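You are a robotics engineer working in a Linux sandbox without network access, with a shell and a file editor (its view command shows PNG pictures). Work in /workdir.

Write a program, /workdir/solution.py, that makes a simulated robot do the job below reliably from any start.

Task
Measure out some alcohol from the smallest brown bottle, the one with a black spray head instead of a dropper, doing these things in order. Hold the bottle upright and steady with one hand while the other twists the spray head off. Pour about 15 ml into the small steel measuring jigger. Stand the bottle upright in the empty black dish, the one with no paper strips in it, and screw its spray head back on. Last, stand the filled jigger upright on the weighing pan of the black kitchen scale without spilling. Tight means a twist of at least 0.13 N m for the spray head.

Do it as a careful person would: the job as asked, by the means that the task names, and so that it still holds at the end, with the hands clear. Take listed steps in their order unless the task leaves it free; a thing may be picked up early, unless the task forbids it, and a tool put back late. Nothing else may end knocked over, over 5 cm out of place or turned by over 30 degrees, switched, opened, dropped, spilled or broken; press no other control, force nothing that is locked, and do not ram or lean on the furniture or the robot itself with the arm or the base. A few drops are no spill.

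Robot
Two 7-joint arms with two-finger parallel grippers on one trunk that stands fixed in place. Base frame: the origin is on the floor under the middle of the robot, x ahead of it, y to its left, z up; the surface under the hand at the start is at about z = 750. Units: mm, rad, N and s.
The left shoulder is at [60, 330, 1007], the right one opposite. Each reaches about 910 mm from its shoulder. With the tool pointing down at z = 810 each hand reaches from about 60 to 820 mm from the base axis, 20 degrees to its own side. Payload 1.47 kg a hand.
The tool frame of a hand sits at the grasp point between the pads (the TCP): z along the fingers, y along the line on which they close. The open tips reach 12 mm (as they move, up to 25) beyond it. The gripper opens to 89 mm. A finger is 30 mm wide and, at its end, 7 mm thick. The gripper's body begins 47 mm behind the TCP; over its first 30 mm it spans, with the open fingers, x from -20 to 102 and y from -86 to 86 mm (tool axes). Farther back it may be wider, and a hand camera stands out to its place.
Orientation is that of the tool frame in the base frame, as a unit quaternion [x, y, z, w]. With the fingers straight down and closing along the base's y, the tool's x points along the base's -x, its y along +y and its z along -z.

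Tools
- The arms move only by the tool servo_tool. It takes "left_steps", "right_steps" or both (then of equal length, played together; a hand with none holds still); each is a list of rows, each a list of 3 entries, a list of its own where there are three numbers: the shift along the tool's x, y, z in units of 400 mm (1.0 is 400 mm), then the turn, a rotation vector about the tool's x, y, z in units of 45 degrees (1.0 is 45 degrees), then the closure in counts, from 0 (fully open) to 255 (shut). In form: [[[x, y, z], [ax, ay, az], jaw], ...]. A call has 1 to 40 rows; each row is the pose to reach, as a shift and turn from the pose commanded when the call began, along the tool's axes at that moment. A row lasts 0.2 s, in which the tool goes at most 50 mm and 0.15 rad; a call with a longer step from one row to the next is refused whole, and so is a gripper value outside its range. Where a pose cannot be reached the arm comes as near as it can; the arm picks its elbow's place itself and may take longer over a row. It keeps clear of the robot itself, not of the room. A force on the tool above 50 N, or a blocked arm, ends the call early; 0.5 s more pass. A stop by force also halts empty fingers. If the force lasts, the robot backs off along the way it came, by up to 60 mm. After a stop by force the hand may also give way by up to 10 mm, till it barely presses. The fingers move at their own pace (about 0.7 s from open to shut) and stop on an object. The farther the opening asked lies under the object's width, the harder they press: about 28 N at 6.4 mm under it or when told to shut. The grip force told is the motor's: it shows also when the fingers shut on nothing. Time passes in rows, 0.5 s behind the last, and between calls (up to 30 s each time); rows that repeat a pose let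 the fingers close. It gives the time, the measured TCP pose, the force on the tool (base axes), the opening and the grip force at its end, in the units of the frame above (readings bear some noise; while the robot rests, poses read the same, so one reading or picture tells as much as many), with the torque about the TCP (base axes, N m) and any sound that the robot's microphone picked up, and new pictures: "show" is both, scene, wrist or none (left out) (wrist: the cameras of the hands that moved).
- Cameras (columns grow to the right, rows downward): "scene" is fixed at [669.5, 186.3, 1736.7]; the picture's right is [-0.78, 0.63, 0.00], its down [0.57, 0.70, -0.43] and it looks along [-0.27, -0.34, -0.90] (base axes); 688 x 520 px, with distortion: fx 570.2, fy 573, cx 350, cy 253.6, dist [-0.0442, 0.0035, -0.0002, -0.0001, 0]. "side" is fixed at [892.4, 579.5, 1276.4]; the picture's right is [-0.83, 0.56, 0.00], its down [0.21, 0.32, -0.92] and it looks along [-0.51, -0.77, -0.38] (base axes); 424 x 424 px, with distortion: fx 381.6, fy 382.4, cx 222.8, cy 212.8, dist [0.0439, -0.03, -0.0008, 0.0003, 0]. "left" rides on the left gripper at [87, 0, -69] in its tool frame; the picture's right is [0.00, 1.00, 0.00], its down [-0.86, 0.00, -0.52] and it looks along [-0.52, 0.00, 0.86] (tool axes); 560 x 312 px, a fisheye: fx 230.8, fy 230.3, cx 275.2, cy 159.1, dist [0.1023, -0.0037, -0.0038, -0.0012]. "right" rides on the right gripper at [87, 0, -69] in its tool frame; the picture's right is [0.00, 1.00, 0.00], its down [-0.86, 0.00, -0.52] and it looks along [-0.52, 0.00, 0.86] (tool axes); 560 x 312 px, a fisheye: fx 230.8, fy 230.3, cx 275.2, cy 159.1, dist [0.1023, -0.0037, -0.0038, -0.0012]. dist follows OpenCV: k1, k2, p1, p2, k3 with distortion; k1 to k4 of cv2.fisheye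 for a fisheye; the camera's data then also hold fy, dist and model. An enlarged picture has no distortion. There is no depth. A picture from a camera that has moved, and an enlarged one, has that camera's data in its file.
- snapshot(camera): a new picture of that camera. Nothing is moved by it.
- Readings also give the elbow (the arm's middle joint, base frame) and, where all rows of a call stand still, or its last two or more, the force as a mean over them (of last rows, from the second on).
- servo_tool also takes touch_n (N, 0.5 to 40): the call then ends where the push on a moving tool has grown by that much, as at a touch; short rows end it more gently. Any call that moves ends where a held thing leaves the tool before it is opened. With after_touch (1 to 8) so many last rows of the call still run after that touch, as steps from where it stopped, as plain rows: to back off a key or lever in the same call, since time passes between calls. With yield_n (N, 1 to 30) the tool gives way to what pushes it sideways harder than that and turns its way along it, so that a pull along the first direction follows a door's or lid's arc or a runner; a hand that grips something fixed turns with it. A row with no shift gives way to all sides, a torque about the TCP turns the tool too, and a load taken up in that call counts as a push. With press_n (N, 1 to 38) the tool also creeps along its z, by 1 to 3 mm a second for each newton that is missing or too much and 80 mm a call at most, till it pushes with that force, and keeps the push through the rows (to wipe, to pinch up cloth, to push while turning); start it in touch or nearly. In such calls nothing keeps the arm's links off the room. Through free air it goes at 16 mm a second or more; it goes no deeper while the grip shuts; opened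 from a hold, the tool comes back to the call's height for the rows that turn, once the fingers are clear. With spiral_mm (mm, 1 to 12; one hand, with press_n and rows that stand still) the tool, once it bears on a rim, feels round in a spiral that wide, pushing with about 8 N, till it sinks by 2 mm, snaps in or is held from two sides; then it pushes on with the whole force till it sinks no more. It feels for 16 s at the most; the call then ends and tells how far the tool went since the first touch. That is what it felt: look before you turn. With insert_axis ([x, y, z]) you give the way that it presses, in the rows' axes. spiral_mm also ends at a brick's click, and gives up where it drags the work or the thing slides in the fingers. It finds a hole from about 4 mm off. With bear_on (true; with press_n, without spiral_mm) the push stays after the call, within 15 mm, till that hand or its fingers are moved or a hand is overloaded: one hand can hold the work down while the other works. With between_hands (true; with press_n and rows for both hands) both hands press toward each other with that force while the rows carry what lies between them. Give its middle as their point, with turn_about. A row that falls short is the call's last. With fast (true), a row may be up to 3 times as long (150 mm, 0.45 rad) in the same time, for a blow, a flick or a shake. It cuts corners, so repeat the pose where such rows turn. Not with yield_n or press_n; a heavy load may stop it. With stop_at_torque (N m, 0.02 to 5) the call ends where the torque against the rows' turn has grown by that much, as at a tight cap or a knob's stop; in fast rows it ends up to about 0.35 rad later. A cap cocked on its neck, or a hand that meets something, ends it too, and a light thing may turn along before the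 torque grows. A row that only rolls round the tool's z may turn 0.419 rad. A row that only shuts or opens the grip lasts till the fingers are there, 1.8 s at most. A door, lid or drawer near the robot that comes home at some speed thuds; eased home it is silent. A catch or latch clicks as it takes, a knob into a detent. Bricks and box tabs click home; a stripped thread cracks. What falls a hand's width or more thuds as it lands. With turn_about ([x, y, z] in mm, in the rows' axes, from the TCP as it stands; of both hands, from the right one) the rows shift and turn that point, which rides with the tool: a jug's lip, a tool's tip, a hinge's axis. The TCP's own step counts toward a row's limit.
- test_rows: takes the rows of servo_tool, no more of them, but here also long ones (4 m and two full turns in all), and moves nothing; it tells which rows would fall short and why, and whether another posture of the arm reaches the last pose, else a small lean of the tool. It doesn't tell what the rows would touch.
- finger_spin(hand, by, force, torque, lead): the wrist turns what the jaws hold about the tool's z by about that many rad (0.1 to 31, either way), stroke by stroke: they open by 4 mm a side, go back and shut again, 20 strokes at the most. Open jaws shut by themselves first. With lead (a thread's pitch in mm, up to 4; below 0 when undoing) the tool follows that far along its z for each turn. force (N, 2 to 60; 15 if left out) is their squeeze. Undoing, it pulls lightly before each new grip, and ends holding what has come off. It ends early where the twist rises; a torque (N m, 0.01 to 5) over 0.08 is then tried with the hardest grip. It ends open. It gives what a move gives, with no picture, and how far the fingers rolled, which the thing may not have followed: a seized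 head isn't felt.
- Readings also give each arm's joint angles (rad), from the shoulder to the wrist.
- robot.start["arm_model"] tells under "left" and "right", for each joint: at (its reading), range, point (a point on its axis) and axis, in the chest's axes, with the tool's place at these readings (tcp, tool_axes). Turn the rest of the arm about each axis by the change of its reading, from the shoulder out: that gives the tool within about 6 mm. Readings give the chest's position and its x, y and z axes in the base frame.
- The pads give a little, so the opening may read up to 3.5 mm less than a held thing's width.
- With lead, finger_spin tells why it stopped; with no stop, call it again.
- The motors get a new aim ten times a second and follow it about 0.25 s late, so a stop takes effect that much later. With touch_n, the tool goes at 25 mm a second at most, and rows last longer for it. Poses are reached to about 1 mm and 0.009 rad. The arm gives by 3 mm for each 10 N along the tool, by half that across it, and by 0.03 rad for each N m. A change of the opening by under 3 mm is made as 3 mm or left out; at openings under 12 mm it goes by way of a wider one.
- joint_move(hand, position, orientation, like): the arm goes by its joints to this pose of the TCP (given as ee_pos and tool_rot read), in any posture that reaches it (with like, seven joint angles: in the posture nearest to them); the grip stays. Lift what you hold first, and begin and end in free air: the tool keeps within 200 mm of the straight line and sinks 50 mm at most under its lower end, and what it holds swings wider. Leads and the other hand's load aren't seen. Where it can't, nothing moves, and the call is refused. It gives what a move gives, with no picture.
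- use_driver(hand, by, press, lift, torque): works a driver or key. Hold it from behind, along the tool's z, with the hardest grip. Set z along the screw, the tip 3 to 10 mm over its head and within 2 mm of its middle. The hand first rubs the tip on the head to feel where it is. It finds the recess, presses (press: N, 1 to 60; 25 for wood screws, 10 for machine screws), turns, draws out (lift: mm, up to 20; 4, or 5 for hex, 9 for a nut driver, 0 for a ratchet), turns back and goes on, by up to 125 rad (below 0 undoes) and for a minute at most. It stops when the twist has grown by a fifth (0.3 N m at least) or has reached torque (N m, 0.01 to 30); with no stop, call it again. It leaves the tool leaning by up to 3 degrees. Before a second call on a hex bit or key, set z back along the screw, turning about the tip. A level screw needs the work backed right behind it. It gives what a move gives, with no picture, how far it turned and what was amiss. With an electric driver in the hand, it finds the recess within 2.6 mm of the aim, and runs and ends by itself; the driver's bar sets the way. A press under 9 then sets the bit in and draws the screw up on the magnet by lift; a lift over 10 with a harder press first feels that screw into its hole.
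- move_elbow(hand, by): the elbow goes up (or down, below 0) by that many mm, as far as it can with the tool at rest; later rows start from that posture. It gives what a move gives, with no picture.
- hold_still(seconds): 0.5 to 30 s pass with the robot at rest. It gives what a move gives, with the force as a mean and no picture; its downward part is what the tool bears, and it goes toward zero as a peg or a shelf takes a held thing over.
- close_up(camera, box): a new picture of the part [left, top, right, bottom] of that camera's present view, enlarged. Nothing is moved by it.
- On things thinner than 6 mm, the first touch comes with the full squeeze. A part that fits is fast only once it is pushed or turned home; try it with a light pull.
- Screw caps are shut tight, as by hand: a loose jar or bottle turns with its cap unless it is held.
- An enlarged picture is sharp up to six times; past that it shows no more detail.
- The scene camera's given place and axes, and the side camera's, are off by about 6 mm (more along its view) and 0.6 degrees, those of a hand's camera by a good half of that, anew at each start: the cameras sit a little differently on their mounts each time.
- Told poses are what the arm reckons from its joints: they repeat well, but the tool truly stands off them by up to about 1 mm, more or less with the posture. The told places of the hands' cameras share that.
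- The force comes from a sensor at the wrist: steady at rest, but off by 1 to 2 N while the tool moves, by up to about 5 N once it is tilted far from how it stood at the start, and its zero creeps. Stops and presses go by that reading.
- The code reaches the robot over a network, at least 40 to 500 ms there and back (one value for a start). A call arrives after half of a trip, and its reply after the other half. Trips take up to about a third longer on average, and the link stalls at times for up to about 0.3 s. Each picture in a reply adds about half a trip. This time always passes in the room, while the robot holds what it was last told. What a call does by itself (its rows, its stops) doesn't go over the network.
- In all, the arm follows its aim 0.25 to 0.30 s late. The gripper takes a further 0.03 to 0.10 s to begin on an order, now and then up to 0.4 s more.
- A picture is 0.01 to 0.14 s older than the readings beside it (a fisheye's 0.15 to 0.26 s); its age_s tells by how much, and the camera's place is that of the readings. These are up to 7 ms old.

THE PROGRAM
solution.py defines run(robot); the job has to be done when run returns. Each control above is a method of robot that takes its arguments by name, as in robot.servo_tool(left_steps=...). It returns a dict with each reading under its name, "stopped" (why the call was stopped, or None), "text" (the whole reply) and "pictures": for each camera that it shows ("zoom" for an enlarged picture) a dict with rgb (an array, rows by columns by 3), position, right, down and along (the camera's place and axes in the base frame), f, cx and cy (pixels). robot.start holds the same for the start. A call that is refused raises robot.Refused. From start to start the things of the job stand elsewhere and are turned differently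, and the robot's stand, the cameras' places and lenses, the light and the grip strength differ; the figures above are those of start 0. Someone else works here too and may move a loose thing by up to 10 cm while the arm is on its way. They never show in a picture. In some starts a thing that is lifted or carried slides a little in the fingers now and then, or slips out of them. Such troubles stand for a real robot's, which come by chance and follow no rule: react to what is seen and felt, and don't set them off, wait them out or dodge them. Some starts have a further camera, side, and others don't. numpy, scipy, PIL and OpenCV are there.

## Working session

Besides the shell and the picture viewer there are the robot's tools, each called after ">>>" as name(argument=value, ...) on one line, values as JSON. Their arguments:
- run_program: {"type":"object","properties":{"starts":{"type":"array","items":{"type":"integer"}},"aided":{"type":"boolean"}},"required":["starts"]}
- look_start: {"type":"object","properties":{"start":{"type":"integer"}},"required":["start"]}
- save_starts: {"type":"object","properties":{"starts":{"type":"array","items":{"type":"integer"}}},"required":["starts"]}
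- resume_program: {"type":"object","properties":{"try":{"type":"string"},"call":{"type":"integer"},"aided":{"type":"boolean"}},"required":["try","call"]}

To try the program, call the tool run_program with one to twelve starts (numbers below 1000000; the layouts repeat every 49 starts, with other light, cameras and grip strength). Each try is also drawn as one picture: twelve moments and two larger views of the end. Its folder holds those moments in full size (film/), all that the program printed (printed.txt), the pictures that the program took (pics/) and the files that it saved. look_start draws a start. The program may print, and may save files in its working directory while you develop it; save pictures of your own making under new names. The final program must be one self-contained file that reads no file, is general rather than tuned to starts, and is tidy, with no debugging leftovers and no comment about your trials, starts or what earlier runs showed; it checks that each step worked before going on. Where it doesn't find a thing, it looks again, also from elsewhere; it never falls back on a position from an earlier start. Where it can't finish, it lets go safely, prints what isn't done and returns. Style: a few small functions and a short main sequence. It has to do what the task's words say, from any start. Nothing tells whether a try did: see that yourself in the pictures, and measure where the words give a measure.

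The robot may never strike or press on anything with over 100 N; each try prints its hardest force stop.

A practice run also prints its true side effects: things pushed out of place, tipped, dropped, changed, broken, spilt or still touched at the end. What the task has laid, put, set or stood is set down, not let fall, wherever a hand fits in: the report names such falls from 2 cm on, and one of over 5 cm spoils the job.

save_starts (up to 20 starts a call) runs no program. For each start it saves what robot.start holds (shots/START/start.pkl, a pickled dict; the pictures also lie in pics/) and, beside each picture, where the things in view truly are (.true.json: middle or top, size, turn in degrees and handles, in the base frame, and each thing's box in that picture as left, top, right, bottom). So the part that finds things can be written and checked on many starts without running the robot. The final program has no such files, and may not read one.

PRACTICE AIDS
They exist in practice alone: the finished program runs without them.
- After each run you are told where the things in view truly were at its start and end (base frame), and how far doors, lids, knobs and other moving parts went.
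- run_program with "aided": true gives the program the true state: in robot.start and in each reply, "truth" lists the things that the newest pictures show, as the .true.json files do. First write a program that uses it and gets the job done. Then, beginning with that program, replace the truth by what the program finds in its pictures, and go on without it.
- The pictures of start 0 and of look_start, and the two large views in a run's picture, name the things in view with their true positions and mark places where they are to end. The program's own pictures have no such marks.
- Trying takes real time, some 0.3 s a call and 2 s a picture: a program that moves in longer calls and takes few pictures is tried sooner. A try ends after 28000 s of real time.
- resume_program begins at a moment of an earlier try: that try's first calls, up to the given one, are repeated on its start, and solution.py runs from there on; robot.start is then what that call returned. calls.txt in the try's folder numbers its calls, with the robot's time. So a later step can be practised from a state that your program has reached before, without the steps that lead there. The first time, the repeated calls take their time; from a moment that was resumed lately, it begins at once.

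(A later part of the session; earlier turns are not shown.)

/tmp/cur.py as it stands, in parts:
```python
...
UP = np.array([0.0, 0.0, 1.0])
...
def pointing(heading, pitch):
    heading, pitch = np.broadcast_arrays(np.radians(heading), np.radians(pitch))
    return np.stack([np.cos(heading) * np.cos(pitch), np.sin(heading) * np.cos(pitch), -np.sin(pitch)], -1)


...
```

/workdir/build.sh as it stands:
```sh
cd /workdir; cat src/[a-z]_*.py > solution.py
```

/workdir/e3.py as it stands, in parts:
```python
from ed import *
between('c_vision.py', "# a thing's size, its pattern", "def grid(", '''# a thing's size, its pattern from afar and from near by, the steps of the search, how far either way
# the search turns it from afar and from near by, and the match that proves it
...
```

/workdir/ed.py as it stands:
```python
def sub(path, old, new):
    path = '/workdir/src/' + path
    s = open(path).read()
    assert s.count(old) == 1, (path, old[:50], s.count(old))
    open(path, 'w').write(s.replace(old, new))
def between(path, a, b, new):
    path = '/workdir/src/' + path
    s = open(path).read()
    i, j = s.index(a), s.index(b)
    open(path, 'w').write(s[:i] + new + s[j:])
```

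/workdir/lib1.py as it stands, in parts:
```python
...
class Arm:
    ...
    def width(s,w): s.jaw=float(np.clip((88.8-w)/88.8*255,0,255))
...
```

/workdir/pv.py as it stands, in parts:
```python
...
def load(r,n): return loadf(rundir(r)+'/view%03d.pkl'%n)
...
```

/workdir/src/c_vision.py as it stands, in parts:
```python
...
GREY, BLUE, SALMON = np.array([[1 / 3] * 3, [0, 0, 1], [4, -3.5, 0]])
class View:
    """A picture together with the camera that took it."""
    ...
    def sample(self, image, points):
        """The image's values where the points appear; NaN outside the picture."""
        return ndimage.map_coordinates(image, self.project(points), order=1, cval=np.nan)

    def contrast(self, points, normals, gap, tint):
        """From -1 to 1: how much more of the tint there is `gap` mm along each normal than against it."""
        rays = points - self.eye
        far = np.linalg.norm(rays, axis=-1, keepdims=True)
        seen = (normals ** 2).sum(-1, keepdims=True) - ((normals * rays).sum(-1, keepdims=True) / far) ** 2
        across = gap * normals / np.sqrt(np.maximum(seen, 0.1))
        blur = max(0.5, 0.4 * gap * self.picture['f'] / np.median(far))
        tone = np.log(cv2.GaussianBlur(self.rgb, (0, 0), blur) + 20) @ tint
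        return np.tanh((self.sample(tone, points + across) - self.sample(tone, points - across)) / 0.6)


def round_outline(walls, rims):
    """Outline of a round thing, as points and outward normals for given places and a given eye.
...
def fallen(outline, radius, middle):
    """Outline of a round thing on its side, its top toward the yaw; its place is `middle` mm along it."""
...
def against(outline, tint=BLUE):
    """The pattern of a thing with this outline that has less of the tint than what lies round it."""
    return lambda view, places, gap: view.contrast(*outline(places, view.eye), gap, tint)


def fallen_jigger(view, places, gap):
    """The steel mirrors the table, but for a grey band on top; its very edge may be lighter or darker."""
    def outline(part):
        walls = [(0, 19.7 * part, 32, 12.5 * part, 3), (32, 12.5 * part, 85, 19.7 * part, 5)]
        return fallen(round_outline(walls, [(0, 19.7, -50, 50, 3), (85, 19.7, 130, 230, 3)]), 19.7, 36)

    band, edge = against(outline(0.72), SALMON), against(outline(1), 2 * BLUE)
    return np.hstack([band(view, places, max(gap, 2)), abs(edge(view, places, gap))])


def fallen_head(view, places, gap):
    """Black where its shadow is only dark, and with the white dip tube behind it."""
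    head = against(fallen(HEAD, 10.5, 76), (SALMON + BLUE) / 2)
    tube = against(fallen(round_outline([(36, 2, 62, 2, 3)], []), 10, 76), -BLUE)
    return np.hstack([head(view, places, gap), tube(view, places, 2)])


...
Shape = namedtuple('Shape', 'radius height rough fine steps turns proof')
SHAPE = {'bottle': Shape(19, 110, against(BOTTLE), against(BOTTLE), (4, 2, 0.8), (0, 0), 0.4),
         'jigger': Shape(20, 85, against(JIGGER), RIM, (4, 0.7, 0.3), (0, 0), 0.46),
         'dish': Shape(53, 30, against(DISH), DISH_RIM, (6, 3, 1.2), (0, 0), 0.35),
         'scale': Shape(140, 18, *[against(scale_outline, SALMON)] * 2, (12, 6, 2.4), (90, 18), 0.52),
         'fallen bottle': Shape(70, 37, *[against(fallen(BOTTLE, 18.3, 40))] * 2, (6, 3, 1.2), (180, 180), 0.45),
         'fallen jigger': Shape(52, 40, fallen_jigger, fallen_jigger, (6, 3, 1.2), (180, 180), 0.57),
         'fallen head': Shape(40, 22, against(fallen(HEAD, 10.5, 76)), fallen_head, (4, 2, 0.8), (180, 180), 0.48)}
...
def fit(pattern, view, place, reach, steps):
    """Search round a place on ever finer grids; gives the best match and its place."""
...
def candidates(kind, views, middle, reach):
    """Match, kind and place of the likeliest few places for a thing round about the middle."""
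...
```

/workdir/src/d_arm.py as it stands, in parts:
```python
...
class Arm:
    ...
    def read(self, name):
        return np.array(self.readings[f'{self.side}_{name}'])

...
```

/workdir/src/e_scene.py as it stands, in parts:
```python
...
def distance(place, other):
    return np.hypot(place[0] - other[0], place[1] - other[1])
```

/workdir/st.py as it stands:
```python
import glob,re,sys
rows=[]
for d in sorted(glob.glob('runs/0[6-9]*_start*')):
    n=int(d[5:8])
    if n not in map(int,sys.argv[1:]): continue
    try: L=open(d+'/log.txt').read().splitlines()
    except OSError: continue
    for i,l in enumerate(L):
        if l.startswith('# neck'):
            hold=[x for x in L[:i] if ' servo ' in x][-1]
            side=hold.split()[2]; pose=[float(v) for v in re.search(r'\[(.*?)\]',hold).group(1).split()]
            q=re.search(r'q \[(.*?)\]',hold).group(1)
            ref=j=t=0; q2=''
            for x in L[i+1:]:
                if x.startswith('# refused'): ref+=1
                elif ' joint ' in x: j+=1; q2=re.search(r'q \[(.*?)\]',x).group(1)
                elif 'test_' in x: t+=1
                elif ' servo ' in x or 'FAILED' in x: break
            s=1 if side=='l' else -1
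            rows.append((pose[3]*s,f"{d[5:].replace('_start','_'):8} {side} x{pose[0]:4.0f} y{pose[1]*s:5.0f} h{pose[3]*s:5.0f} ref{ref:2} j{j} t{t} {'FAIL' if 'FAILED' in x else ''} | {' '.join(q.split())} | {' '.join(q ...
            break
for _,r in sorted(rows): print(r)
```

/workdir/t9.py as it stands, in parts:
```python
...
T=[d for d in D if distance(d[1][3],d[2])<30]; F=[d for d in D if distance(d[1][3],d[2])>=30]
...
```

```bash
cd /workdir && python - <<'E'
from ed import *
between('c_vision.py','def fallen_jigger','def fallen_head','''def jigger_outline(part):
    """Outline of a lying jigger, drawn in toward its axis to this part of its width."""
    walls = [(0, 19.7 * part, 32, 12.5 * part, 3), (32, 12.5 * part, 85, 19.7 * part, 5)]
    return fallen(round_outline(walls, [(0, 19.7, -50, 50, 3), (85, 19.7, 130, 230, 3)]), 19.7, 36)


def jigger_skin(places, eye):
    """Ten rows of seven points on the side of a jigger that faces the eye, the first three about its waist."""
    z = np.repeat([29, 32, 35, 5, 14, 23, 42, 54, 66, 78], 7)[:, None]
    out = pointing(np.degrees(np.arctan2(eye[:, 1:2], eye[:, :1])) + np.tile([-53, -32, -15, 0, 15, 32, 53], 10), 0)
    return out * np.interp(z, [0, 32, 85], [19.7, 12.5, 19.7]) + UP * z, out


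def steel(view, places, gap):
    """A lying jigger mirrors the table, but for a grey band on top; its very edge may be lighter or darker."""
    band, edge = against(jigger_outline(0.72), SALMON), against(jigger_outline(1), 2 * BLUE)
    return np.hstack([abs(edge(view, places, gap)), band(view, places, max(gap, 2))])


def fallen_jigger(view, places, gap):
    """From near by, the steel also shows a light streak along it and a dark line round its waist."""
    points, _ = fallen(jigger_skin, 19.7, 36)(places, view.eye)
    grey = view.sample(view.tone(GREY, 0.8, places[0, :3]), points).reshape(-1, 10, 7)
    waist, streak = grey[:, [0, 2]] - grey[:, 1:2], grey[:, 3:, 1:-1].max(2) - grey[:, 3:, [0, -1]].max(2)
    return np.hstack([steel(view, places, gap)[:, :38], np.tanh(np.hstack([*waist.swapaxes(0, 1), streak, streak]) / 0.5)])


''')
sub('c_vision.py','''    def contrast(self, points, normals, gap, tint):''','''    def tone(self, tint, blur, points):
        """How much of the tint each pixel has, blurred by so many mm at about these points."""
        pixels = blur * self.picture['f'] / np.median(np.linalg.norm(points - self.eye, axis=-1))
        return np.log(cv2.GaussianBlur(self.rgb, (0, 0), max(0.5, pixels)) + 20) @ tint

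    def contrast(self, points, normals, gap, tint):''')
sub('c_vision.py','''        far = np.linalg.norm(rays, axis=-1, keepdims=True)
        seen = (normals ** 2).sum(-1, keepdims=True) - ((normals * rays).sum(-1, keepdims=True) / far) ** 2
        across = gap * normals / np.sqrt(np.maximum(seen, 0.1))
        blur = max(0.5, 0.4 * gap * self.picture['f'] / np.median(far))
        tone = np.log(cv2.GaussianBlur(self.rgb, (0, 0), blur) + 20) @ tint
''','''        seen = (normals ** 2).sum(-1) - (normals * rays).sum(-1) ** 2 / (rays ** 2).sum(-1)
        across, tone = gap * normals / np.sqrt(np.maximum(seen, 0.1))[..., None], self.tone(tint, 0.4 * gap, points)
''')
sub('c_vision.py',"Shape(52, 40, fallen_jigger, fallen_jigger,","Shape(52, 40, steel, fallen_jigger,")
E
cat > fj13.py <<'E'
exec(open('pv.py').read().split("if __name__")[0])
pos,neg,rough=pickle.load(open('fj3.pkl','rb')); del pos[5]
rng=np.random.default_rng(0)
if sys.argv[1]=='p':
    R=[]
    for key,n,p,true in pos:
        v=View(*p[0]); s,pl=fit(fallen_jigger,v,true+[*rng.uniform(-6,6,2),0,rng.uniform(-9,9)],[15,15,0,180],(3,1.2))
        whole=np.isfinite(fallen_jigger(v,true[None],1)).mean()
        R.append((s,distance(pl,true),abs((pl[3]-true[3]+180)%360-180),whole))
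    R=np.array(R); R=R[R[:,0].argsort()]
    print(R[R[:,3]>.97][:14].T,np.median(R[:,0])); print('cut',R[R[:,3]<=.97][:10].T); print('wrong',R[(R[:,1]>6)|(R[:,2]>10)].T)
else:
    N=np.sort([fit(fallen_jigger,View(*p[0]),pl,[24,24,0,180],(3,1.2))[0] for n,p,pl in neg]); print('neg',N[-14:],np.median(N))
E
export OMP_NUM_THREADS=1; (timeout 550 python fj13.py p > /tmp/p.txt & timeout 550 python fj13.py n; wait); cat /tmp/p.txt
```

```text
neg [0.39 0.39 0.39 0.4  0.4  0.41 0.42 0.42 0.43 0.43 0.44 0.44 0.45 0.45] 0.3373540843432063
[[  0.35   0.37   0.38   0.4    0.4    0.42   0.43   0.45   0.47   0.48   0.48   0.49   0.5    0.5 ]
 [  0.35  16.48   0.13   8.06   1.89   8.12   0.31   0.57   1.15   0.49   0.64   0.26   1.11   0.31]
 [  2.29 177.33   1.29   9.54   0.69 177.52   2.47   6.29   0.47   0.59   2.62   0.54   0.65   0.33]
 [  1.     1.     1.     1.     1.     1.     1.     1.     1.     1.     1.     1.     1.     1.  ]] 0.5811340443443256
cut [[  0.39   0.44   0.45   0.46   0.46   0.48   0.5    0.5    0.51   0.54]
 [  4.98   1.65   1.08   0.8    0.64   0.67   6.41   1.3    0.59   0.21]
 [  0.53 178.97   0.42   0.85   0.59   2.22 179.17 179.61   0.55   0.61]
 [  0.83   0.8    0.86   0.86   0.86   0.86   0.85   0.86   0.89   0.86]]
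wrong [[  0.37   0.4    0.42   0.44   0.5    0.5    0.54]
 [ 16.48   8.06   8.12   1.65   6.41   1.3    1.77]
 [177.33   9.54 177.52 178.97 179.17 179.61 179.65]
 [  1.     1.     1.     0.8    0.85   0.86   0.86]]
```

```bash
cd /workdir && cat > fj14.py <<'E'
exec(open('pv.py').read().split("if __name__")[0])
pos,neg,rough=pickle.load(open('fj3.pkl','rb')); del pos[5]
pats={'old':steel,'new':fallen_jigger,'fill':lambda v,p,g:np.nan_to_num(fallen_jigger(v,p,g),nan=.3),'fill.45':lambda v,p,g:np.nan_to_num(fallen_jigger(v,p,g),nan=.45)}
for key,n,p,true in pos:
    v=View(*p[0]); whole=np.isfinite(fallen_jigger(v,true[None],1)).mean()
    if whole>.97: continue
    out=[]
    for k,f in pats.items():
        a=fit(f,v,true,[6,6,0,9],(3,1.2))[0]; b=fit(f,v,true+[*(6*pointing(true[3],0)),180],[15,15,0,9],(3,1.2))[0]; out.append(f'{k} {a:.2f}/{b:.2f}')
    print(n,'%.2f'%whole,(v.eye-true[:3]).round(),*out)
E
OMP_NUM_THREADS=1 timeout 550 python fj14.py
```

```text
034_4:004 0.89 [  45. -145.  292.] old 0.58/0.50 new 0.52/0.47 fill 0.55/0.49 fill.45 0.57/0.50
035_6:003 0.83 [-272.  192.  336.] old 0.50/0.45 new 0.39/0.36 fill 0.43/0.44 fill.45 0.45/0.52
035_6:012 0.89 [142. -48. 293.] old 0.64/0.57 new 0.65/0.58 fill 0.68/0.59 fill.45 0.70/0.59
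035_6:014 0.86 [138. -44. 294.] old 0.64/0.55 new 0.61/0.53 fill 0.65/0.56 fill.45 0.68/0.58
044_17:024 0.86 [145.   1. 287.] old 0.57/0.52 new 0.54/0.49 fill 0.58/0.51 fill.45 0.60/0.53
062_83:019 0.85 [144.   8. 292.] old 0.60/0.54 new 0.56/0.48 fill 0.60/0.52 fill.45 0.62/0.54
063_86:019 0.80 [  71. -121.  295.] old 0.50/0.46 new 0.47/0.44 fill 0.53/0.48 fill.45 0.56/0.51
064_107:025 0.86 [139.   8. 287.] old 0.63/0.57 new 0.58/0.55 fill 0.62/0.56 fill.45 0.64/0.57
066_107:009 0.86 [ -26. -140.  286.] old 0.44/0.46 new 0.47/0.41 fill 0.51/0.45 fill.45 0.53/0.47
066_107:015 0.86 [  -8. -142.  285.] old 0.52/0.47 new 0.45/0.40 fill 0.49/0.44 fill.45 0.51/0.46
068_107:007 0.86 [-66. 124. 285.] old 0.67/0.55 new 0.60/0.54 fill 0.65/0.55 fill.45 0.67/0.55
069_107:009 0.86 [-144.   -2.  285.] old 0.64/0.55 new 0.53/0.49 fill 0.57/0.51 fill.45 0.59/0.50
077_152:016 0.86 [ 68. 131. 290.] old 0.57/0.51 new 0.45/0.43 fill 0.49/0.46 fill.45 0.51/0.47
079_92:016 0.86 [ 93. 110. 287.] old 0.57/0.53 new 0.45/0.41 fill 0.49/0.43 fill.45 0.51/0.44
```

```bash
cd /workdir && cat > fj15.py <<'E'
exec(open('pv.py').read().split("if __name__")[0])
pos,neg,rough=pickle.load(open('fj3.pkl','rb')); del pos[5]
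def make(d,blur,keep,nw):
    def skin(places, eye):
        z = np.repeat([32-d, 32, 32+d, 5, 14, 23, 42, 54, 66, 78], 7)[:, None]
        out = pointing(np.degrees(np.arctan2(eye[:, 1:2], eye[:, :1])) + np.tile([-53, -32, -15, 0, 15, 32, 53], 10), 0)
        return out * np.interp(z, [0, 32, 85], [19.7, 12.5, 19.7]) + UP * z, out
    def f(view, places, gap):
        points, _ = fallen(skin, 19.7, 36)(places, view.eye)
        grey = view.sample(view.tone(GREY, blur(gap), points), points).reshape(-1, 10, 7)
        waist, streak = grey[:, [0, 2]] - grey[:, 1:2], grey[:, 3:, 1:-1].max(2) - grey[:, 3:, [0, -1]].max(2)
        return np.hstack([steel(view, places, gap)[:, :keep], np.tanh(np.hstack([*waist.swapaxes(0, 1)[:nw], streak, streak]) / 0.5)])
    return f
V=[('d3 b.8 44',make(3,lambda g:.8,44,2),(3,1.2)),('d4 b.6g 44',make(4,lambda g:.6*g,44,2),(3,1.2)),('d4 b.6g 44 3steps',make(4,lambda g:.6*g,44,2),(3,1.5,.7)),('d5 b.7g 44',make(5,lambda g:.7*g,44,2),(3,1.2))]
for name,f,steps in V[int(sys.argv[1])::2]:
    R=[]; rng=np.random.default_rng(1)
    for key,n,p,true in pos:
        v=View(*p[0]); s,pl=fit(f,v,true+[*rng.uniform(-3,3,2),0,rng.uniform(-9,9)],[12,12,0,180],steps)
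        R.append((s,distance(pl,true),abs((pl[3]-true[3]+180)%360-180),np.isfinite(f(v,true[None],1)).mean()))
    R=np.array(R); R=R[R[:,0].argsort()]
    N=np.sort([fit(f,View(*p[0]),pl,[15,15,0,180],steps)[0] for n,p,pl in neg[::2]])
    print(name,'whole',R[R[:,3]>.97][:12,0],'neg',N[-5:],'\n wrong',R[(R[:,1]>6)|(R[:,2]>10)].T[[0,2,3]].tolist().__repr__()[:0],(R[(R[:,1]>6)|(R[:,2]>10)].T[[0,2,3]]),flush=True)
E
export OMP_NUM_THREADS=1; (timeout 570 python fj15.py 0 > /tmp/p.txt & timeout 570 python fj15.py 1; wait); cat /tmp/p.txt
```

```text
d4 b.6g 44 whole [0.31 0.31 0.34 0.37 0.43 0.44 0.44 0.45 0.45 0.46 0.46 0.47] neg [0.37 0.38 0.4  0.41 0.41] 
 wrong  [[  0.31   0.34   0.38   0.43   0.44   0.45   0.46   0.47]
 [  2.14 177.28 179.15 177.63 174.88 178.32   3.28 179.69]
 [  1.     1.     0.83   1.     1.     1.     1.     0.83]]
d5 b.7g 44 whole [0.31 0.34 0.34 0.38 0.43 0.44 0.44 0.44 0.45 0.46 0.47 0.47] neg [0.38 0.38 0.41 0.41 0.43] 
 wrong  [[  0.34   0.43   0.44   0.47   0.47]
 [177.28 177.63 174.88   3.28 179.69]
 [  1.     1.     1.     1.     0.83]]
d3 b.8 44 whole [0.3  0.31 0.35 0.35 0.42 0.43 0.44 0.45 0.45 0.45 0.46 0.46] neg [0.36 0.37 0.39 0.4  0.41] 
 wrong  [[  0.31   0.43   0.44   0.46   0.46   0.47   0.47]
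 [  2.14 177.63 174.88 178.32 177.51 179.69   3.28]
 [  1.     1.     1.     1.     1.     0.83   1.  ]]
d4 b.6g 44 3steps whole [0.3  0.3  0.32 0.33 0.4  0.41 0.42 0.43 0.44 0.44 0.44 0.46] neg [0.35 0.36 0.4  0.4  0.4 ] 
 wrong  [[  0.3    0.32   0.38   0.4    0.41   0.43   0.44   0.44]
 [  3.54 179.02 178.05 175.18 177.33 179.22   2.98 179.11]
 [  1.     1.     0.83   1.     1.     1.     1.     0.83]]
```

```bash
cd /workdir && python - <<'E'
from ed import *
sub('c_vision.py','[29, 32, 35, 5,','[27, 32, 37, 5,')
sub('c_vision.py','view.tone(GREY, 0.8, places[0, :3])','view.tone(GREY, 0.7 * gap, points)')
sub('c_vision.py','''    return np.hstack([steel(view, places, gap)[:, :38], np.tanh(np.hstack([*waist.swapaxes(0, 1), streak, streak]) / 0.5)])
''','''    return np.hstack([steel(view, places, gap), np.tanh(2 * np.hstack([waist.reshape(-1, 14), streak, streak]))])
''')
sub('c_vision.py',"(180, 180), 0.57)","(180, 180), 0.45)")
E
cat > fj16.py <<'E'
exec(open('pv.py').read().split("if __name__")[0])
import time
pos,neg,rough=pickle.load(open('fj3.pkl','rb'))
f=[steel,fallen_jigger][int(sys.argv[1])]
SHAPE['fallen jigger']=SHAPE['fallen jigger']._replace(rough=f); rng=np.random.default_rng(0); out=[]; t=time.time()
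for n,p,true in rough:
    mid=true[:2]+rng.uniform(-30,30,2)
    if n<'079': continue
    vs=[View(*q) for q in p]
    for v in vs: v.rgb=v.rgb[:200]
    c=candidates('fallen jigger',vs,mid,(130,130)); r=[i for i,x in enumerate(c) if distance(x[2],true)<28]
    out.append(f'{n}:{r[0] if r else "-"}({c[r[0]][0]*.45 if r else 0:.2f}/{len(c)})')
    if time.time()-t>520: break
print(f.__name__,time.time()-t,*out)
E
export OMP_NUM_THREADS=1; (timeout 575 python fj16.py 0 > /tmp/p.txt & timeout 575 python fj16.py 1; wait); cat /tmp/p.txt
```

```text
fallen_jigger 262.05173087120056 079_92:013:0(0.55/2) 079_95:014:-(0.00/4) 079_95:019:-(0.00/5) 079_95:027:0(0.47/5) 079_95:035:2(0.43/5) 079_95:041:0(0.46/4) 081_1:013:-(0.00/1) 081_1:017:0(0.54/5) 081_1:021:0(0.52/4) 081_1:025:2(0.47/4) 081_11:013:1(0.47/3) 081_11:017:0(0.57/3) 081_11:021:2(0.44/6) 081_11:025:0(0.51/3) 081_17:013:-(0.00/0) 081_17:017:0(0.53/3) 081_44:013:0(0.38/3) 081_44:017:1(0.40/3) 081_44:021:1(0.47/6) 081_44:025:0(0.38/1) 081_46:013:-(0.00/0) 081_46:017:1(0.48/5) 081_46:021:-(0.00/1) 081_46:025:2(0.39/5) 081_47:013:0(0.48/1) 081_47:017:0(0.44/4) 081_47:021:0(0.49/6) 081_47:025:0(0.48/3)
steel 161.81565976142883 079_92:013:0(0.77/5) 079_95:014:3(0.56/6) 079_95:019:3(0.60/6) 079_95:027:0(0.63/5) 079_95:035:-(0.00/6) 079_95:041:2(0.56/6) 081_1:013:2(0.52/6) 081_1:017:0(0.73/6) 081_1:021:1(0.69/6) 081_1:025:1(0.64/6) 081_11:013:1(0.65/6) 081_11:017:0(0.79/6) 081_11:021:-(0.00/6) 081_11:025:0(0.73/5) 081_17:013:3(0.43/6) 081_17:017:0(0.72/6) 081_44:013:2(0.53/6) 081_44:017:2(0.56/5) 081_44:021:2(0.60/6) 081_44:025:0(0.51/6) 081_46:013:3(0.44/6) 081_46:017:1(0.63/6) 081_46:021:1(0.51/6) 081_46:025:-(0.00/6) 081_47:013:2(0.56/6) 081_47:017:4(0.57/6) 081_47:021:1(0.65/6) 081_47:025:1(0.57/6)
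```

```bash
cd /workdir && sh build.sh && awk 'length>120{print FILENAME": "FNR}' src/[a-f]*.py; python -m pyflakes solution.py 2>/dev/null | head; python -c "import ast;ast.parse(open('solution.py').read())"
```

```text
src/c_vision.py: 188
```

>>> run_program(starts=[92,94,95,107,152,138,139,140,141,142,143,144], aided=true)

```text
start 92: the program ran to its end; ended at 519 s after 293 calls; force stops 0; side effects: none; picture: runs/082_start92/film.png
truly, at the start (base frame, mm): spray bottle middle [725.0, -144.0, 790.0], turned -50.0 degrees; jigger middle [919.0, 131.0, 793.0], turned -85.0 degrees; empty dish middle [281.0, -41.0, 765.0], turned 169.0 degrees; kitchen scale pan top [388.0, 130.0, 768.0], turned -90.0 degrees; kitchen scale middle [370.0, 130.0, 759.0], turned -90.0 degrees; kitchen scale tare button middle [284.0, 75.0, 769.0], slid to -0.0 (shut 0.0, open 2.0)
truly, at the end (base frame, mm): spray bottle middle [282.0, -41.0, 795.0], turned -56.0 degrees; jigger middle [385.0, 125.0, 811.0], turned -60.0 degrees; empty dish middle [281.0, -41.0, 765.0], turned 169.0 degrees; kitchen scale pan top [388.0, 130.0, 768.0], turned -90.0 degrees; used glove middle [591.0, 398.0, 764.0]; ink pad middle [560.0, 675.0, 758.0], turned -90.0 degrees; metal sheet middle [629.0, -488.0, 751.0], turned -93.0 degrees; scent menu middle [620.0, 397.0, 751.0], turned -88.0 degrees; candle jar middle [689.0, -401.0, 798.0], turned -20.0 degrees; rubber stamp middle [495.0, 785.0, 789.0], turned -90.0 degrees; metal sheet middle [633.0, 324.0, 750.0], turned -89.0 degrees; fork middle [712.0, 551.0, 757.0], turned 150.0 degrees
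truly, parts that move: kitchen scale tare button slides from 0 (shut) to 2 (open) mm: -0 at the start, -0 to -0 on the way, -0 at the end; spray button slides from 0 (shut) to 4 (open) mm: -0 at the start, -0 to -0 on the way, -0 at the end

start 94: the program ran to its end; ended at 401 s after 231 calls; force stops 0; side effects: none; picture: runs/082_start94/film.png
truly, at the start (base frame, mm): spray bottle middle [725.0, -144.0, 790.0], turned -50.0 degrees; jigger middle [711.0, 132.0, 793.0], turned -115.0 degrees; empty dish middle [300.0, -84.0, 765.0], turned 112.0 degrees; kitchen scale pan top [388.0, 130.0, 768.0], turned -90.0 degrees; kitchen scale middle [370.0, 130.0, 759.0], turned -90.0 degrees; kitchen scale tare button middle [284.0, 75.0, 769.0], slid to -0.0 (shut 0.0, open 2.0); record card middle [598.0, 114.0, 751.0], turned -88.0 degrees
truly, at the end (base frame, mm): spray bottle middle [300.0, -83.0, 795.0], turned 48.0 degrees; jigger middle [386.0, 129.0, 811.0], turned -64.0 degrees; empty dish middle [300.0, -84.0, 765.0], turned 112.0 degrees; kitchen scale pan top [388.0, 130.0, 768.0], turned -90.0 degrees; used glove middle [591.0, 398.0, 764.0]; ink pad middle [560.0, 675.0, 758.0], turned -90.0 degrees; metal sheet middle [629.0, -488.0, 751.0], turned -93.0 degrees; scent menu middle [620.0, 397.0, 751.0], turned -88.0 degrees; candle jar middle [689.0, -401.0, 798.0], turned -20.0 degrees; rubber stamp middle [495.0, 785.0, 789.0], turned -90.0 degrees; metal sheet middle [633.0, 324.0, 750.0], turned -89.0 degrees; fork middle [712.0, 551.0, 757.0], turned 150.0 degrees
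truly, parts that move: kitchen scale tare button slides from 0 (shut) to 2 (open) mm: -0 at the start, -0 to -0 on the way, -0 at the end; spray button slides from 0 (shut) to 4 (open) mm: -0 at the start, -0 to -0 on the way, -0 at the end

start 95: the program ran to its end; ended at 370 s after 213 calls; force stops 0; side effects: none; picture: runs/082_start95/film.png
truly, at the start (base frame, mm): spray bottle middle [725.0, -144.0, 790.0], turned -50.0 degrees; jigger middle [704.0, 110.0, 793.0], turned -149.0 degrees; empty dish middle [431.0, -110.0, 765.0], turned 6.0 degrees; kitchen scale pan top [388.0, 130.0, 768.0], turned -90.0 degrees; spray button middle [725.0, -144.0, 854.0], slid to -0.0 (shut 0.0, open 4.0); spray head middle [725.0, -144.0, 801.0], turned -50.0 degrees; kitchen scale middle [370.0, 130.0, 759.0], turned -90.0 degrees; kitchen scale tare button middle [284.0, 75.0, 769.0], slid to -0.0 (shut 0.0, open 2.0); candle jar middle [689.0, -401.0, 798.0], turned -20.0 degrees
truly, at the end (base frame, mm): spray bottle middle [433.0, -113.0, 795.0], turned -60.0 degrees; jigger middle [388.0, 125.0, 811.0], turned -139.0 degrees; empty dish middle [431.0, -110.0, 765.0], turned 6.0 degrees; kitchen scale pan top [388.0, 130.0, 768.0], turned -90.0 degrees; used glove middle [591.0, 398.0, 764.0]; ink pad middle [560.0, 675.0, 758.0], turned -90.0 degrees; metal sheet middle [629.0, -488.0, 751.0], turned -93.0 degrees; scent menu middle [620.0, 397.0, 751.0], turned -88.0 degrees; candle jar middle [689.0, -401.0, 798.0], turned -20.0 degrees; rubber stamp middle [495.0, 785.0, 789.0], turned -90.0 degrees; metal sheet middle [633.0, 324.0, 750.0], turned -89.0 degrees; fork middle [712.0, 551.0, 757.0], turned 150.0 degrees
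truly, parts that move: spray button slides from 0 (shut) to 4 (open) mm: -0 at the start, -0 to -0 on the way, -0 at the end; kitchen scale tare button slides from 0 (shut) to 2 (open) mm: -0 at the start, -0 to -0 on the way, -0 at the end

start 107: the program ran to its end; ended at 514 s after 234 calls; force stops 0; side effects: none; picture: runs/082_start107/film.png
truly, at the start (base frame, mm): spray bottle middle [725.0, -144.0, 790.0], turned -50.0 degrees; jigger middle [706.0, 121.0, 793.0], turned 142.0 degrees; empty dish middle [321.0, -231.0, 765.0], turned 114.0 degrees; kitchen scale pan top [388.0, 130.0, 768.0], turned -90.0 degrees; kitchen scale middle [370.0, 130.0, 759.0], turned -90.0 degrees; kitchen scale tare button middle [284.0, 75.0, 769.0], slid to -0.0 (shut 0.0, open 2.0); spray button middle [725.0, -144.0, 854.0], slid to -0.0 (shut 0.0, open 4.0); spray head middle [725.0, -144.0, 801.0], turned -50.0 degrees; record card middle [598.0, 114.0, 751.0], turned -88.0 degrees
truly, at the end (base frame, mm): spray bottle middle [320.0, -230.0, 795.0], turned -63.0 degrees; jigger middle [385.0, 128.0, 811.0], turned 84.0 degrees; empty dish middle [321.0, -231.0, 765.0], turned 114.0 degrees; kitchen scale pan top [388.0, 130.0, 768.0], turned -90.0 degrees; used glove middle [591.0, 398.0, 764.0]; ink pad middle [560.0, 675.0, 758.0], turned -90.0 degrees; spray button middle [320.0, -230.0, 859.0], slid to -0.0 (shut 0.0, open 4.0); metal sheet middle [629.0, -488.0, 751.0], turned -93.0 degrees; scent menu middle [620.0, 397.0, 751.0], turned -88.0 degrees; spray head middle [320.0, -230.0, 806.0], turned 6.0 degrees; candle jar middle [689.0, -401.0, 798.0], turned -20.0 degrees; rubber stamp middle [495.0, 785.0,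 789.0], turned -90.0 degrees; metal sheet middle [633.0, 324.0, 750.0], turned -89.0 degrees; fork middle [712.0, 551.0, 757.0], turned 150.0 degrees
truly, parts that move: kitchen scale tare button slides from 0 (shut) to 2 (open) mm: -0 at the start, -0 to -0 on the way, -0 at the end; spray button slides from 0 (shut) to 4 (open) mm: -0 at the start, -0 to -0 on the way, -0 at the end

start 152: the program ran to its end; ended at 528 s after 284 calls; force stops 0; side effects: none; picture: runs/082_start152/film.png
truly, at the start (base frame, mm): spray bottle middle [725.0, -194.0, 790.0], turned -50.0 degrees; jigger middle [707.0, 58.0, 793.0], turned -25.0 degrees; empty dish middle [315.0, -119.0, 765.0], turned 42.0 degrees; kitchen scale pan top [388.0, 80.0, 768.0], turned -90.0 degrees; kitchen scale middle [370.0, 80.0, 759.0], turned -90.0 degrees; kitchen scale tare button middle [284.0, 25.0, 769.0], slid to -0.0 (shut 0.0, open 2.0); record card middle [598.0, 64.0, 751.0], turned -88.0 degrees; paper straw middle [611.0, 229.0, 756.0], turned 177.0 degrees
truly, at the end (base frame, mm): spray bottle middle [318.0, -120.0, 795.0], turned -24.0 degrees; jigger middle [387.0, 76.0, 811.0], turned 33.0 degrees; empty dish middle [315.0, -119.0, 765.0], turned 42.0 degrees; kitchen scale pan top [388.0, 80.0, 768.0], turned -90.0 degrees; ink pad middle [560.0, 625.0, 758.0], turned -90.0 degrees; rubber stamp middle [495.0, 735.0, 789.0], turned -90.0 degrees; metal sheet middle [629.0, -538.0, 751.0], turned -93.0 degrees; candle jar middle [689.0, -451.0, 798.0], turned -20.0 degrees; used glove middle [591.0, 348.0, 764.0]; scent menu middle [620.0, 347.0, 751.0], turned -88.0 degrees; dial middle [520.0, 825.0, 798.0], turned to 0.0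 degrees (shut 0.0, open 355.0); fork middle [712.0, 501.0, 757.0], turned 150.0 degrees; gift card middle [610.0, 745.0, 750.0], turned -86.0 degrees
truly, parts that move: kitchen scale tare button slides from 0 (shut) to 2 (open) mm: -0 at the start, -0 to -0 on the way, -0 at the end; spray button slides from 0 (shut) to 4 (open) mm: -0 at the start, -0 to -0 on the way, -0 at the end; dial turns from 0 (shut) to 355 (open) degrees: 0 at the start, 0 to 0 on the way, 0 at the end

start 138: the program ran to its end; ended at 372 s after 212 calls; force stops 0; side effects: none; picture: runs/082_start138/film.png
truly, at the start (base frame, mm): spray bottle middle [725.0, -144.0, 790.0], turned -50.0 degrees; jigger middle [788.0, -92.0, 793.0], turned -82.0 degrees; empty dish middle [323.0, -147.0, 765.0], turned 173.0 degrees; kitchen scale pan top [388.0, 130.0, 768.0], turned -90.0 degrees; kitchen scale middle [370.0, 130.0, 759.0], turned -90.0 degrees; kitchen scale tare button middle [284.0, 75.0, 769.0], slid to -0.0 (shut 0.0, open 2.0); record card middle [598.0, 114.0, 751.0], turned -88.0 degrees
truly, at the end (base frame, mm): spray bottle middle [323.0, -147.0, 795.0], turned -116.0 degrees; jigger middle [383.0, 129.0, 811.0], turned -99.0 degrees; empty dish middle [323.0, -147.0, 765.0], turned 173.0 degrees; kitchen scale pan top [388.0, 130.0, 768.0], turned -90.0 degrees; used glove middle [591.0, 398.0, 764.0]; ink pad middle [560.0, 675.0, 758.0], turned -90.0 degrees; metal sheet middle [629.0, -488.0, 751.0], turned -93.0 degrees; scent menu middle [620.0, 397.0, 751.0], turned -88.0 degrees; candle jar middle [689.0, -401.0, 798.0], turned -20.0 degrees; rubber stamp middle [495.0, 785.0, 789.0], turned -90.0 degrees; metal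 sheet middle [633.0, 324.0, 750.0], turned -89.0 degrees; fork middle [712.0, 551.0, 757.0], turned 150.0 degrees
truly, parts that move: kitchen scale tare button slides from 0 (shut) to 2 (open) mm: -0 at the start, -0 to -0 on the way, -0 at the end; spray button slides from 0 (shut) to 4 (open) mm: -0 at the start, -0 to -0 on the way, -0 at the end

start 139: the program ran to its end; ended at 437 s after 226 calls; force stops 0; side effects: none; picture: runs/082_start139/film.png
truly, at the start (base frame, mm): spray bottle middle [775.0, -144.0, 790.0], turned -50.0 degrees; jigger middle [773.0, 97.0, 793.0], turned -90.0 degrees; empty dish middle [453.0, -263.0, 765.0], turned -4.0 degrees; kitchen scale pan top [438.0, 130.0, 768.0], turned -90.0 degrees; kitchen scale middle [420.0, 130.0, 759.0], turned -90.0 degrees; kitchen scale tare button middle [334.0, 75.0, 769.0], slid to -0.0 (shut 0.0, open 2.0); record card middle [648.0, 114.0, 751.0], turned -88.0 degrees; paper straw middle [661.0, 279.0, 756.0], turned 177.0 degrees; instruction card middle [685.0, 263.0, 752.0], turned -90.0 degrees; scent menu middle [690.0, 270.0, 751.0], turned -91.0 degrees; used glove middle [641.0, 398.0, 764.0]; metal sheet middle [683.0, 324.0, 750.0], turned -89.0 degrees
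truly, at the end (base frame, mm): spray bottle middle [453.0, -263.0, 795.0], turned -71.0 degrees; jigger middle [433.0, 127.0, 811.0], turned -82.0 degrees; empty dish middle [453.0, -263.0, 765.0], turned -4.0 degrees; kitchen scale pan top [438.0, 130.0, 768.0], turned -90.0 degrees; spray button middle [453.0, -263.0, 859.0], slid to -0.0 (shut 0.0, open 4.0); spray head middle [453.0, -263.0, 806.0], turned -10.0 degrees; ink pad middle [610.0, 675.0, 758.0], turned -90.0 degrees; used glove middle [641.0, 398.0, 764.0]; metal sheet middle [679.0, -488.0, 751.0], turned -93.0 degrees; rubber stamp middle [545.0, 785.0, 789.0], turned -90.0 degrees; scent menu middle [670.0, 397.0, 751.0], turned -88.0 degrees; candle jar middle [739.0, -401.0, 798.0], turned -20.0 degrees
truly, parts that move: kitchen scale tare button slides from 0 (shut) to 2 (open) mm: -0 at the start, -0 to -0 on the way, -0 at the end; spray button slides from 0 (shut) to 4 (open) mm: -0 at the start, -0 to -0 on the way, -0 at the end

start 140: the program ran to its end; ended at 410 s after 225 calls; force stops 0; side effects: none; picture: runs/082_start140/film.png
truly, at the start (base frame, mm): spray bottle middle [725.0, -194.0, 790.0], turned -50.0 degrees; jigger middle [754.0, -84.0, 793.0], turned -78.0 degrees; empty dish middle [273.0, -381.0, 765.0], turned 58.0 degrees; kitchen scale pan top [388.0, 80.0, 768.0], turned -90.0 degrees; kitchen scale middle [370.0, 80.0, 759.0], turned -90.0 degrees; kitchen scale tare button middle [284.0, 25.0, 769.0], slid to -0.0 (shut 0.0, open 2.0); spray button middle [725.0, -194.0, 854.0], slid to -0.0 (shut 0.0, open 4.0); spray head middle [725.0, -194.0, 801.0], turned -50.0 degrees
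truly, at the end (base frame, mm): spray bottle middle [272.0, -381.0, 795.0], turned -117.0 degrees; jigger middle [385.0, 79.0, 811.0], turned -47.0 degrees; empty dish middle [273.0, -381.0, 765.0], turned 58.0 degrees; kitchen scale pan top [388.0, 80.0, 768.0], turned -90.0 degrees; spray button middle [272.0, -381.0, 859.0], slid to -0.0 (shut 0.0, open 4.0); spray head middle [272.0, -381.0, 806.0], turned -54.0 degrees; ink pad middle [560.0, 625.0, 758.0], turned -90.0 degrees; rubber stamp middle [495.0, 735.0, 789.0], turned -90.0 degrees; metal sheet middle [629.0, -538.0, 751.0], turned -93.0 degrees; candle jar middle [689.0, -451.0, 798.0], turned -20.0 degrees; used glove middle [591.0, 348.0, 764.0]; scent menu middle [620.0, 347.0, 751.0], turned -88.0 degrees; dial middle [520.0, 825.0, 798.0], turned to 0.0 degrees (shut 0.0, open 355.0); fork middle [712.0, 501.0, 757.0], turned 150.0 degrees; gift card middle [610.0, 745.0, 750.0], turned -86.0 degrees
truly, parts that move: kitchen scale tare button slides from 0 (shut) to 2 (open) mm: -0 at the start, -0 to -0 on the way, -0 at the end; spray button slides from 0 (shut) to 4 (open) mm: -0 at the start, -0 to -0 on the way, -0 at the end; dial turns from 0 (shut) to 355 (open) degrees: 0 at the start, 0 to 0 on the way, 0 at the end

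start 141: the program ran to its end; ended at 367 s after 216 calls; force stops 0; side effects: none; picture: runs/082_start141/film.png
truly, at the start (base frame, mm): spray bottle middle [725.0, -144.0, 790.0], turned -50.0 degrees; jigger middle [919.0, 131.0, 793.0], turned -85.0 degrees; empty dish middle [281.0, -41.0, 765.0], turned 169.0 degrees; kitchen scale pan top [388.0, 130.0, 768.0], turned -90.0 degrees; kitchen scale middle [370.0, 130.0, 759.0], turned -90.0 degrees; kitchen scale tare button middle [284.0, 75.0, 769.0], slid to -0.0 (shut 0.0, open 2.0); record card middle [598.0, 114.0, 751.0], turned -88.0 degrees
truly, at the end (base frame, mm): spray bottle middle [282.0, -40.0, 795.0], turned -17.0 degrees; jigger middle [385.0, 128.0, 811.0], turned -49.0 degrees; empty dish middle [281.0, -41.0, 765.0], turned 169.0 degrees; kitchen scale pan top [388.0, 130.0, 768.0], turned -90.0 degrees; used glove middle [591.0, 398.0, 764.0]; ink pad middle [560.0, 675.0, 758.0], turned -90.0 degrees; metal sheet middle [629.0, -488.0, 751.0], turned -93.0 degrees; scent menu middle [620.0, 397.0, 751.0], turned -88.0 degrees; candle jar middle [689.0, -401.0, 798.0], turned -20.0 degrees; rubber stamp middle [495.0, 785.0, 789.0], turned -90.0 degrees; metal sheet middle [633.0, 324.0, 750.0], turned -89.0 degrees; fork middle [712.0, 552.0, 757.0], turned 150.0 degrees
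truly, parts that move: kitchen scale tare button slides from 0 (shut) to 2 (open) mm: -0 at the start, -0 to -0 on the way, -0 at the end; spray button slides from 0 (shut) to 4 (open) mm: -0 at the start, -0 to -0 on the way, -0 at the end

start 142: the program ran to its end; ended at 431 s after 214 calls; force stops 0; side effects: none; picture: runs/082_start142/film.png
truly, at the start (base frame, mm): spray bottle middle [725.0, -144.0, 790.0], turned -50.0 degrees; jigger middle [723.0, 97.0, 793.0], turned -90.0 degrees; empty dish middle [252.0, -80.0, 765.0], turned 5.0 degrees; kitchen scale pan top [388.0, 130.0, 768.0], turned -90.0 degrees; kitchen scale middle [370.0, 130.0, 759.0], turned -90.0 degrees; kitchen scale tare button middle [284.0, 75.0, 769.0], slid to -0.0 (shut 0.0, open 2.0); spray button middle [725.0, -144.0, 854.0], slid to -0.0 (shut 0.0, open 4.0); spray head middle [725.0, -144.0, 801.0], turned -50.0 degrees; record card middle [598.0, 114.0, 751.0], turned -88.0 degrees
truly, at the end (base frame, mm): spray bottle middle [251.0, -79.0, 795.0], turned -49.0 degrees; jigger middle [385.0, 124.0, 811.0], turned -104.0 degrees; empty dish middle [252.0, -80.0, 765.0], turned 5.0 degrees; kitchen scale pan top [388.0, 130.0, 768.0], turned -90.0 degrees; used glove middle [591.0, 398.0, 764.0]; ink pad middle [560.0, 675.0, 758.0], turned -90.0 degrees; metal sheet middle [629.0, -488.0, 751.0], turned -93.0 degrees; scent menu middle [620.0, 397.0, 751.0], turned -88.0 degrees; candle jar middle [689.0, -401.0, 798.0], turned -20.0 degrees; rubber stamp middle [495.0, 785.0, 789.0], turned -90.0 degrees; metal sheet middle [633.0, 324.0, 750.0], turned -89.0 degrees; fork middle [712.0, 551.0, 757.0], turned 150.0 degrees
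truly, parts that move: kitchen scale tare button slides from 0 (shut) to 2 (open) mm: -0 at the start, -0 to -0 on the way, -0 at the end; spray button slides from 0 (shut) to 4 (open) mm: -0 at the start, -0 to -0 on the way, -0 at the end

start 143: the program ran to its end; ended at 395 s after 215 calls; force stops 0; side effects: none; picture: runs/082_start143/film.png
truly, at the start (base frame, mm): spray bottle middle [725.0, -144.0, 790.0], turned -50.0 degrees; jigger middle [711.0, 132.0, 793.0], turned -115.0 degrees; empty dish middle [300.0, -84.0, 765.0], turned 112.0 degrees; kitchen scale pan top [388.0, 130.0, 768.0], turned -90.0 degrees; kitchen scale middle [370.0, 130.0, 759.0], turned -90.0 degrees; kitchen scale tare button middle [284.0, 75.0, 769.0], slid to -0.0 (shut 0.0, open 2.0); record card middle [598.0, 114.0, 751.0], turned -88.0 degrees
truly, at the end (base frame, mm): spray bottle middle [299.0, -82.0, 795.0], turned 68.0 degrees; jigger middle [387.0, 126.0, 811.0], turned -79.0 degrees; empty dish middle [300.0, -84.0, 765.0], turned 112.0 degrees; kitchen scale pan top [388.0, 130.0, 768.0], turned -90.0 degrees; used glove middle [591.0, 398.0, 764.0]; ink pad middle [560.0, 675.0, 758.0], turned -90.0 degrees; metal sheet middle [629.0, -488.0, 751.0], turned -93.0 degrees; scent menu middle [620.0, 397.0, 751.0], turned -88.0 degrees; candle jar middle [689.0, -401.0, 798.0], turned -20.0 degrees; rubber stamp middle [495.0, 785.0, 789.0], turned -90.0 degrees; metal sheet middle [633.0, 324.0, 750.0], turned -89.0 degrees; fork middle [712.0, 552.0, 757.0], turned 150.0 degrees
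truly, parts that move: kitchen scale tare button slides from 0 (shut) to 2 (open) mm: -0 at the start, -0 to -0 on the way, -0 at the end; spray button slides from 0 (shut) to 4 (open) mm: -0 at the start, -0 to -0 on the way, -0 at the end

start 144: the program ran to its end; ended at 404 s after 210 calls; force stops 0; side effects: none; picture: runs/082_start144/film.png
truly, at the start (base frame, mm): spray bottle middle [725.0, -144.0, 790.0], turned -50.0 degrees; jigger middle [704.0, 110.0, 793.0], turned -149.0 degrees; empty dish middle [431.0, -110.0, 765.0], turned 6.0 degrees; kitchen scale pan top [388.0, 130.0, 768.0], turned -90.0 degrees; kitchen scale middle [370.0, 130.0, 759.0], turned -90.0 degrees; kitchen scale tare button middle [284.0, 75.0, 769.0], slid to -0.0 (shut 0.0, open 2.0)
truly, at the end (base frame, mm): spray bottle middle [432.0, -110.0, 795.0], turned -56.0 degrees; jigger middle [385.0, 136.0, 811.0], turned -77.0 degrees; empty dish middle [431.0, -110.0, 765.0], turned 6.0 degrees; kitchen scale pan top [388.0, 130.0, 768.0], turned -90.0 degrees; used glove middle [591.0, 398.0, 764.0]; ink pad middle [560.0, 675.0, 758.0], turned -90.0 degrees; metal sheet middle [629.0, -488.0, 751.0], turned -93.0 degrees; scent menu middle [620.0, 397.0, 751.0], turned -88.0 degrees; candle jar middle [689.0, -401.0, 798.0], turned -20.0 degrees; rubber stamp middle [495.0, 785.0, 789.0], turned -90.0 degrees; metal sheet middle [633.0, 324.0, 750.0], turned -89.0 degrees; fork middle [712.0, 551.0, 757.0], turned 150.0 degrees
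truly, parts that move: kitchen scale tare button slides from 0 (shut) to 2 (open) mm: -0 at the start, -0 to -0 on the way, -0 at the end; spray button slides from 0 (shut) to 4 (open) mm: -0 at the start, -0 to -0 on the way, -0 at the end
```

```bash
cd /workdir && python ev.py 82; python st.py 82 | cut -c1-140; grep -c refused runs/082*/log.txt
```

```text
92 | slid(0.88,1.7) 156:LOSS 156:heard 177:search fallen head final 15.29 | pour 79 [10.0, 10.7, 12.4, 14.5] turned 501.18
94 | slid(0.92,-2.0) final 15.67 | pour 79 [12.4, 13.4, 14.5, 14.9] turned 361.49
95 | slid(0.91,-0.3) final 16.06 | pour 79 [9.7, 11.7, 14.5, 14.9] turned 359.72
107 | 26:LOSS 33:search jigger 33:search fallen jigger slid(0.91,-3.0) final 15.67 | pour 79 [10.0, 12.0, 13.4, 14.9] turned 362.97
138 | slid(0.84,0.6) final 14.92 | pour 79 [11.0, 12.0, 13.4, 14.9] turned 362.03
139 | slid(0.89,-0.7) final 15.29 | pour 79 [10.3, 11.0, 12.4, 14.9] turned 362.40
140 | slid(0.89,-0.3) final 15.67 | pour 79 [10.0, 11.3, 13.4, 15.3] turned 362.59
141 | slid(0.88,0.3) final 15.29 | pour 79 [11.0, 11.3, 13.4, 14.9] turned 361.57
142 | slid(0.82,-2.3) final 15.29 | pour 78 [10.0, 12.0, 13.4, 14.9] turned 362.17
143 | slid(0.91,-0.7) final 14.54 | pour 78 [9.7, 11.7, 12.7, 13.8] turned 361.97
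144 | slid(0.91,-0.7) final 15.29 | pour 78 [9.3, 11.3, 12.7, 14.5] turned 361.96
152 | 26:LOSS 26:heard 33:search jigger 33:search fallen jigger slid(0.81,0.7) 171:LOSS 171:heard 192:search fallen head final 14.92 | pour 79 [10.0, 11.3, 12.4, 14.5] turned 432.26
082_142  l x 258 y  -76 h -149 ref 2 j3 t1  | 0.4 0.7 0.3 2. 1. 1.4 -2.6 | -1.1 1.6 2.5 2.2 -0.9 2.3 -2.3
082_143  r x 306 y   89 h -136 ref 2 j3 t1  | -0.3 0.6 0.5 2.2 0.7 1.3 -2.7 | 2. -1.3 -0.8 2.2 -0.9 2. -2.6
082_138  l x 329 y -140 h -127 ref 0 j1 t1  | 0.3 0.8 0.4 1.9 1.3 1.2 -2.6 | 2.2 0.7 -2.5 2.3 0.4 1.5 1.8
082_94   r x 303 y   88 h -126 ref13 j6 t1  | -1.1 1.1 1.1 2.4 0.1 0.9 -2.2 | -1.3 -0.2 1.5 1.8 -3. -1.4 -0.8
082_107  l x 322 y -224 h -109 ref 0 j1 t1  | 1. 0.7 -0.2 2. 2. 1.2 -2.7 | -1. -0.7 0.6 2.3 0.4 1.5 1.3
082_140  l x 275 y -372 h -103 ref 5 j4 t1  | 1.1 0.9 0.1 1.6 2.2 0.8 -2.6 | 1.3 -0.4 -1.3 1.9 2.7 -1.4 -1.2
082_139  l x 452 y -255 h  -84 ref 0 j1 t1  | 0.6 0.8 0.3 1.7 2.2 0.7 -2.8 | 1.4 0.9 -2.1 2. 0.8 1.7 0.6
082_92   l x 273 y  -38 h  -19 ref 0 j2 t1  | 1.3 0.4 0.2 2.6 -1.9 1.3 3. | -0. -0.6 0.2 2.3 0.1 1.4 0.4
082_144  l x 424 y -109 h  -12 ref 0 j1 t1  | 0.7 0.7 0.5 2.2 -2.2 1.4 2.7 | -2.2 0.5 2.4 2.1 -0.3 1.4 0.5
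082_95   l x 423 y -111 h  -12 ref 0 j1 t1  | 0.7 0.7 0.5 2.2 -2.2 1.4 2.7 | -0.6 -0.4 0.5 2.1 0.2 1.4 0.1
082_152  l x 307 y -119 h   -9 ref 0 j2 t1  | 0.7 0.8 0.9 2.3 -2. 1.8 2.7 | 1.7 -1.3 -0.8 2.2 -0.9 2. 1.2
082_141  l x 273 y  -43 h   19 ref 0 j1 t1  | 1.2 0.7 0.4 2.1 -1.3 1.7 2.8 | -0.6 -0.7 0.5 2.3 0.3 1.5 -0.5
runs/082_start107/log.txt:0
runs/082_start138/log.txt:0
runs/082_start139/log.txt:0
runs/082_start140/log.txt:5
runs/082_start141/log.txt:0
runs/082_start142/log.txt:2
runs/082_start143/log.txt:2
runs/082_start144/log.txt:0
runs/082_start152/log.txt:0
runs/082_start92/log.txt:0
runs/082_start94/log.txt:13
runs/082_start95/log.txt:0
```

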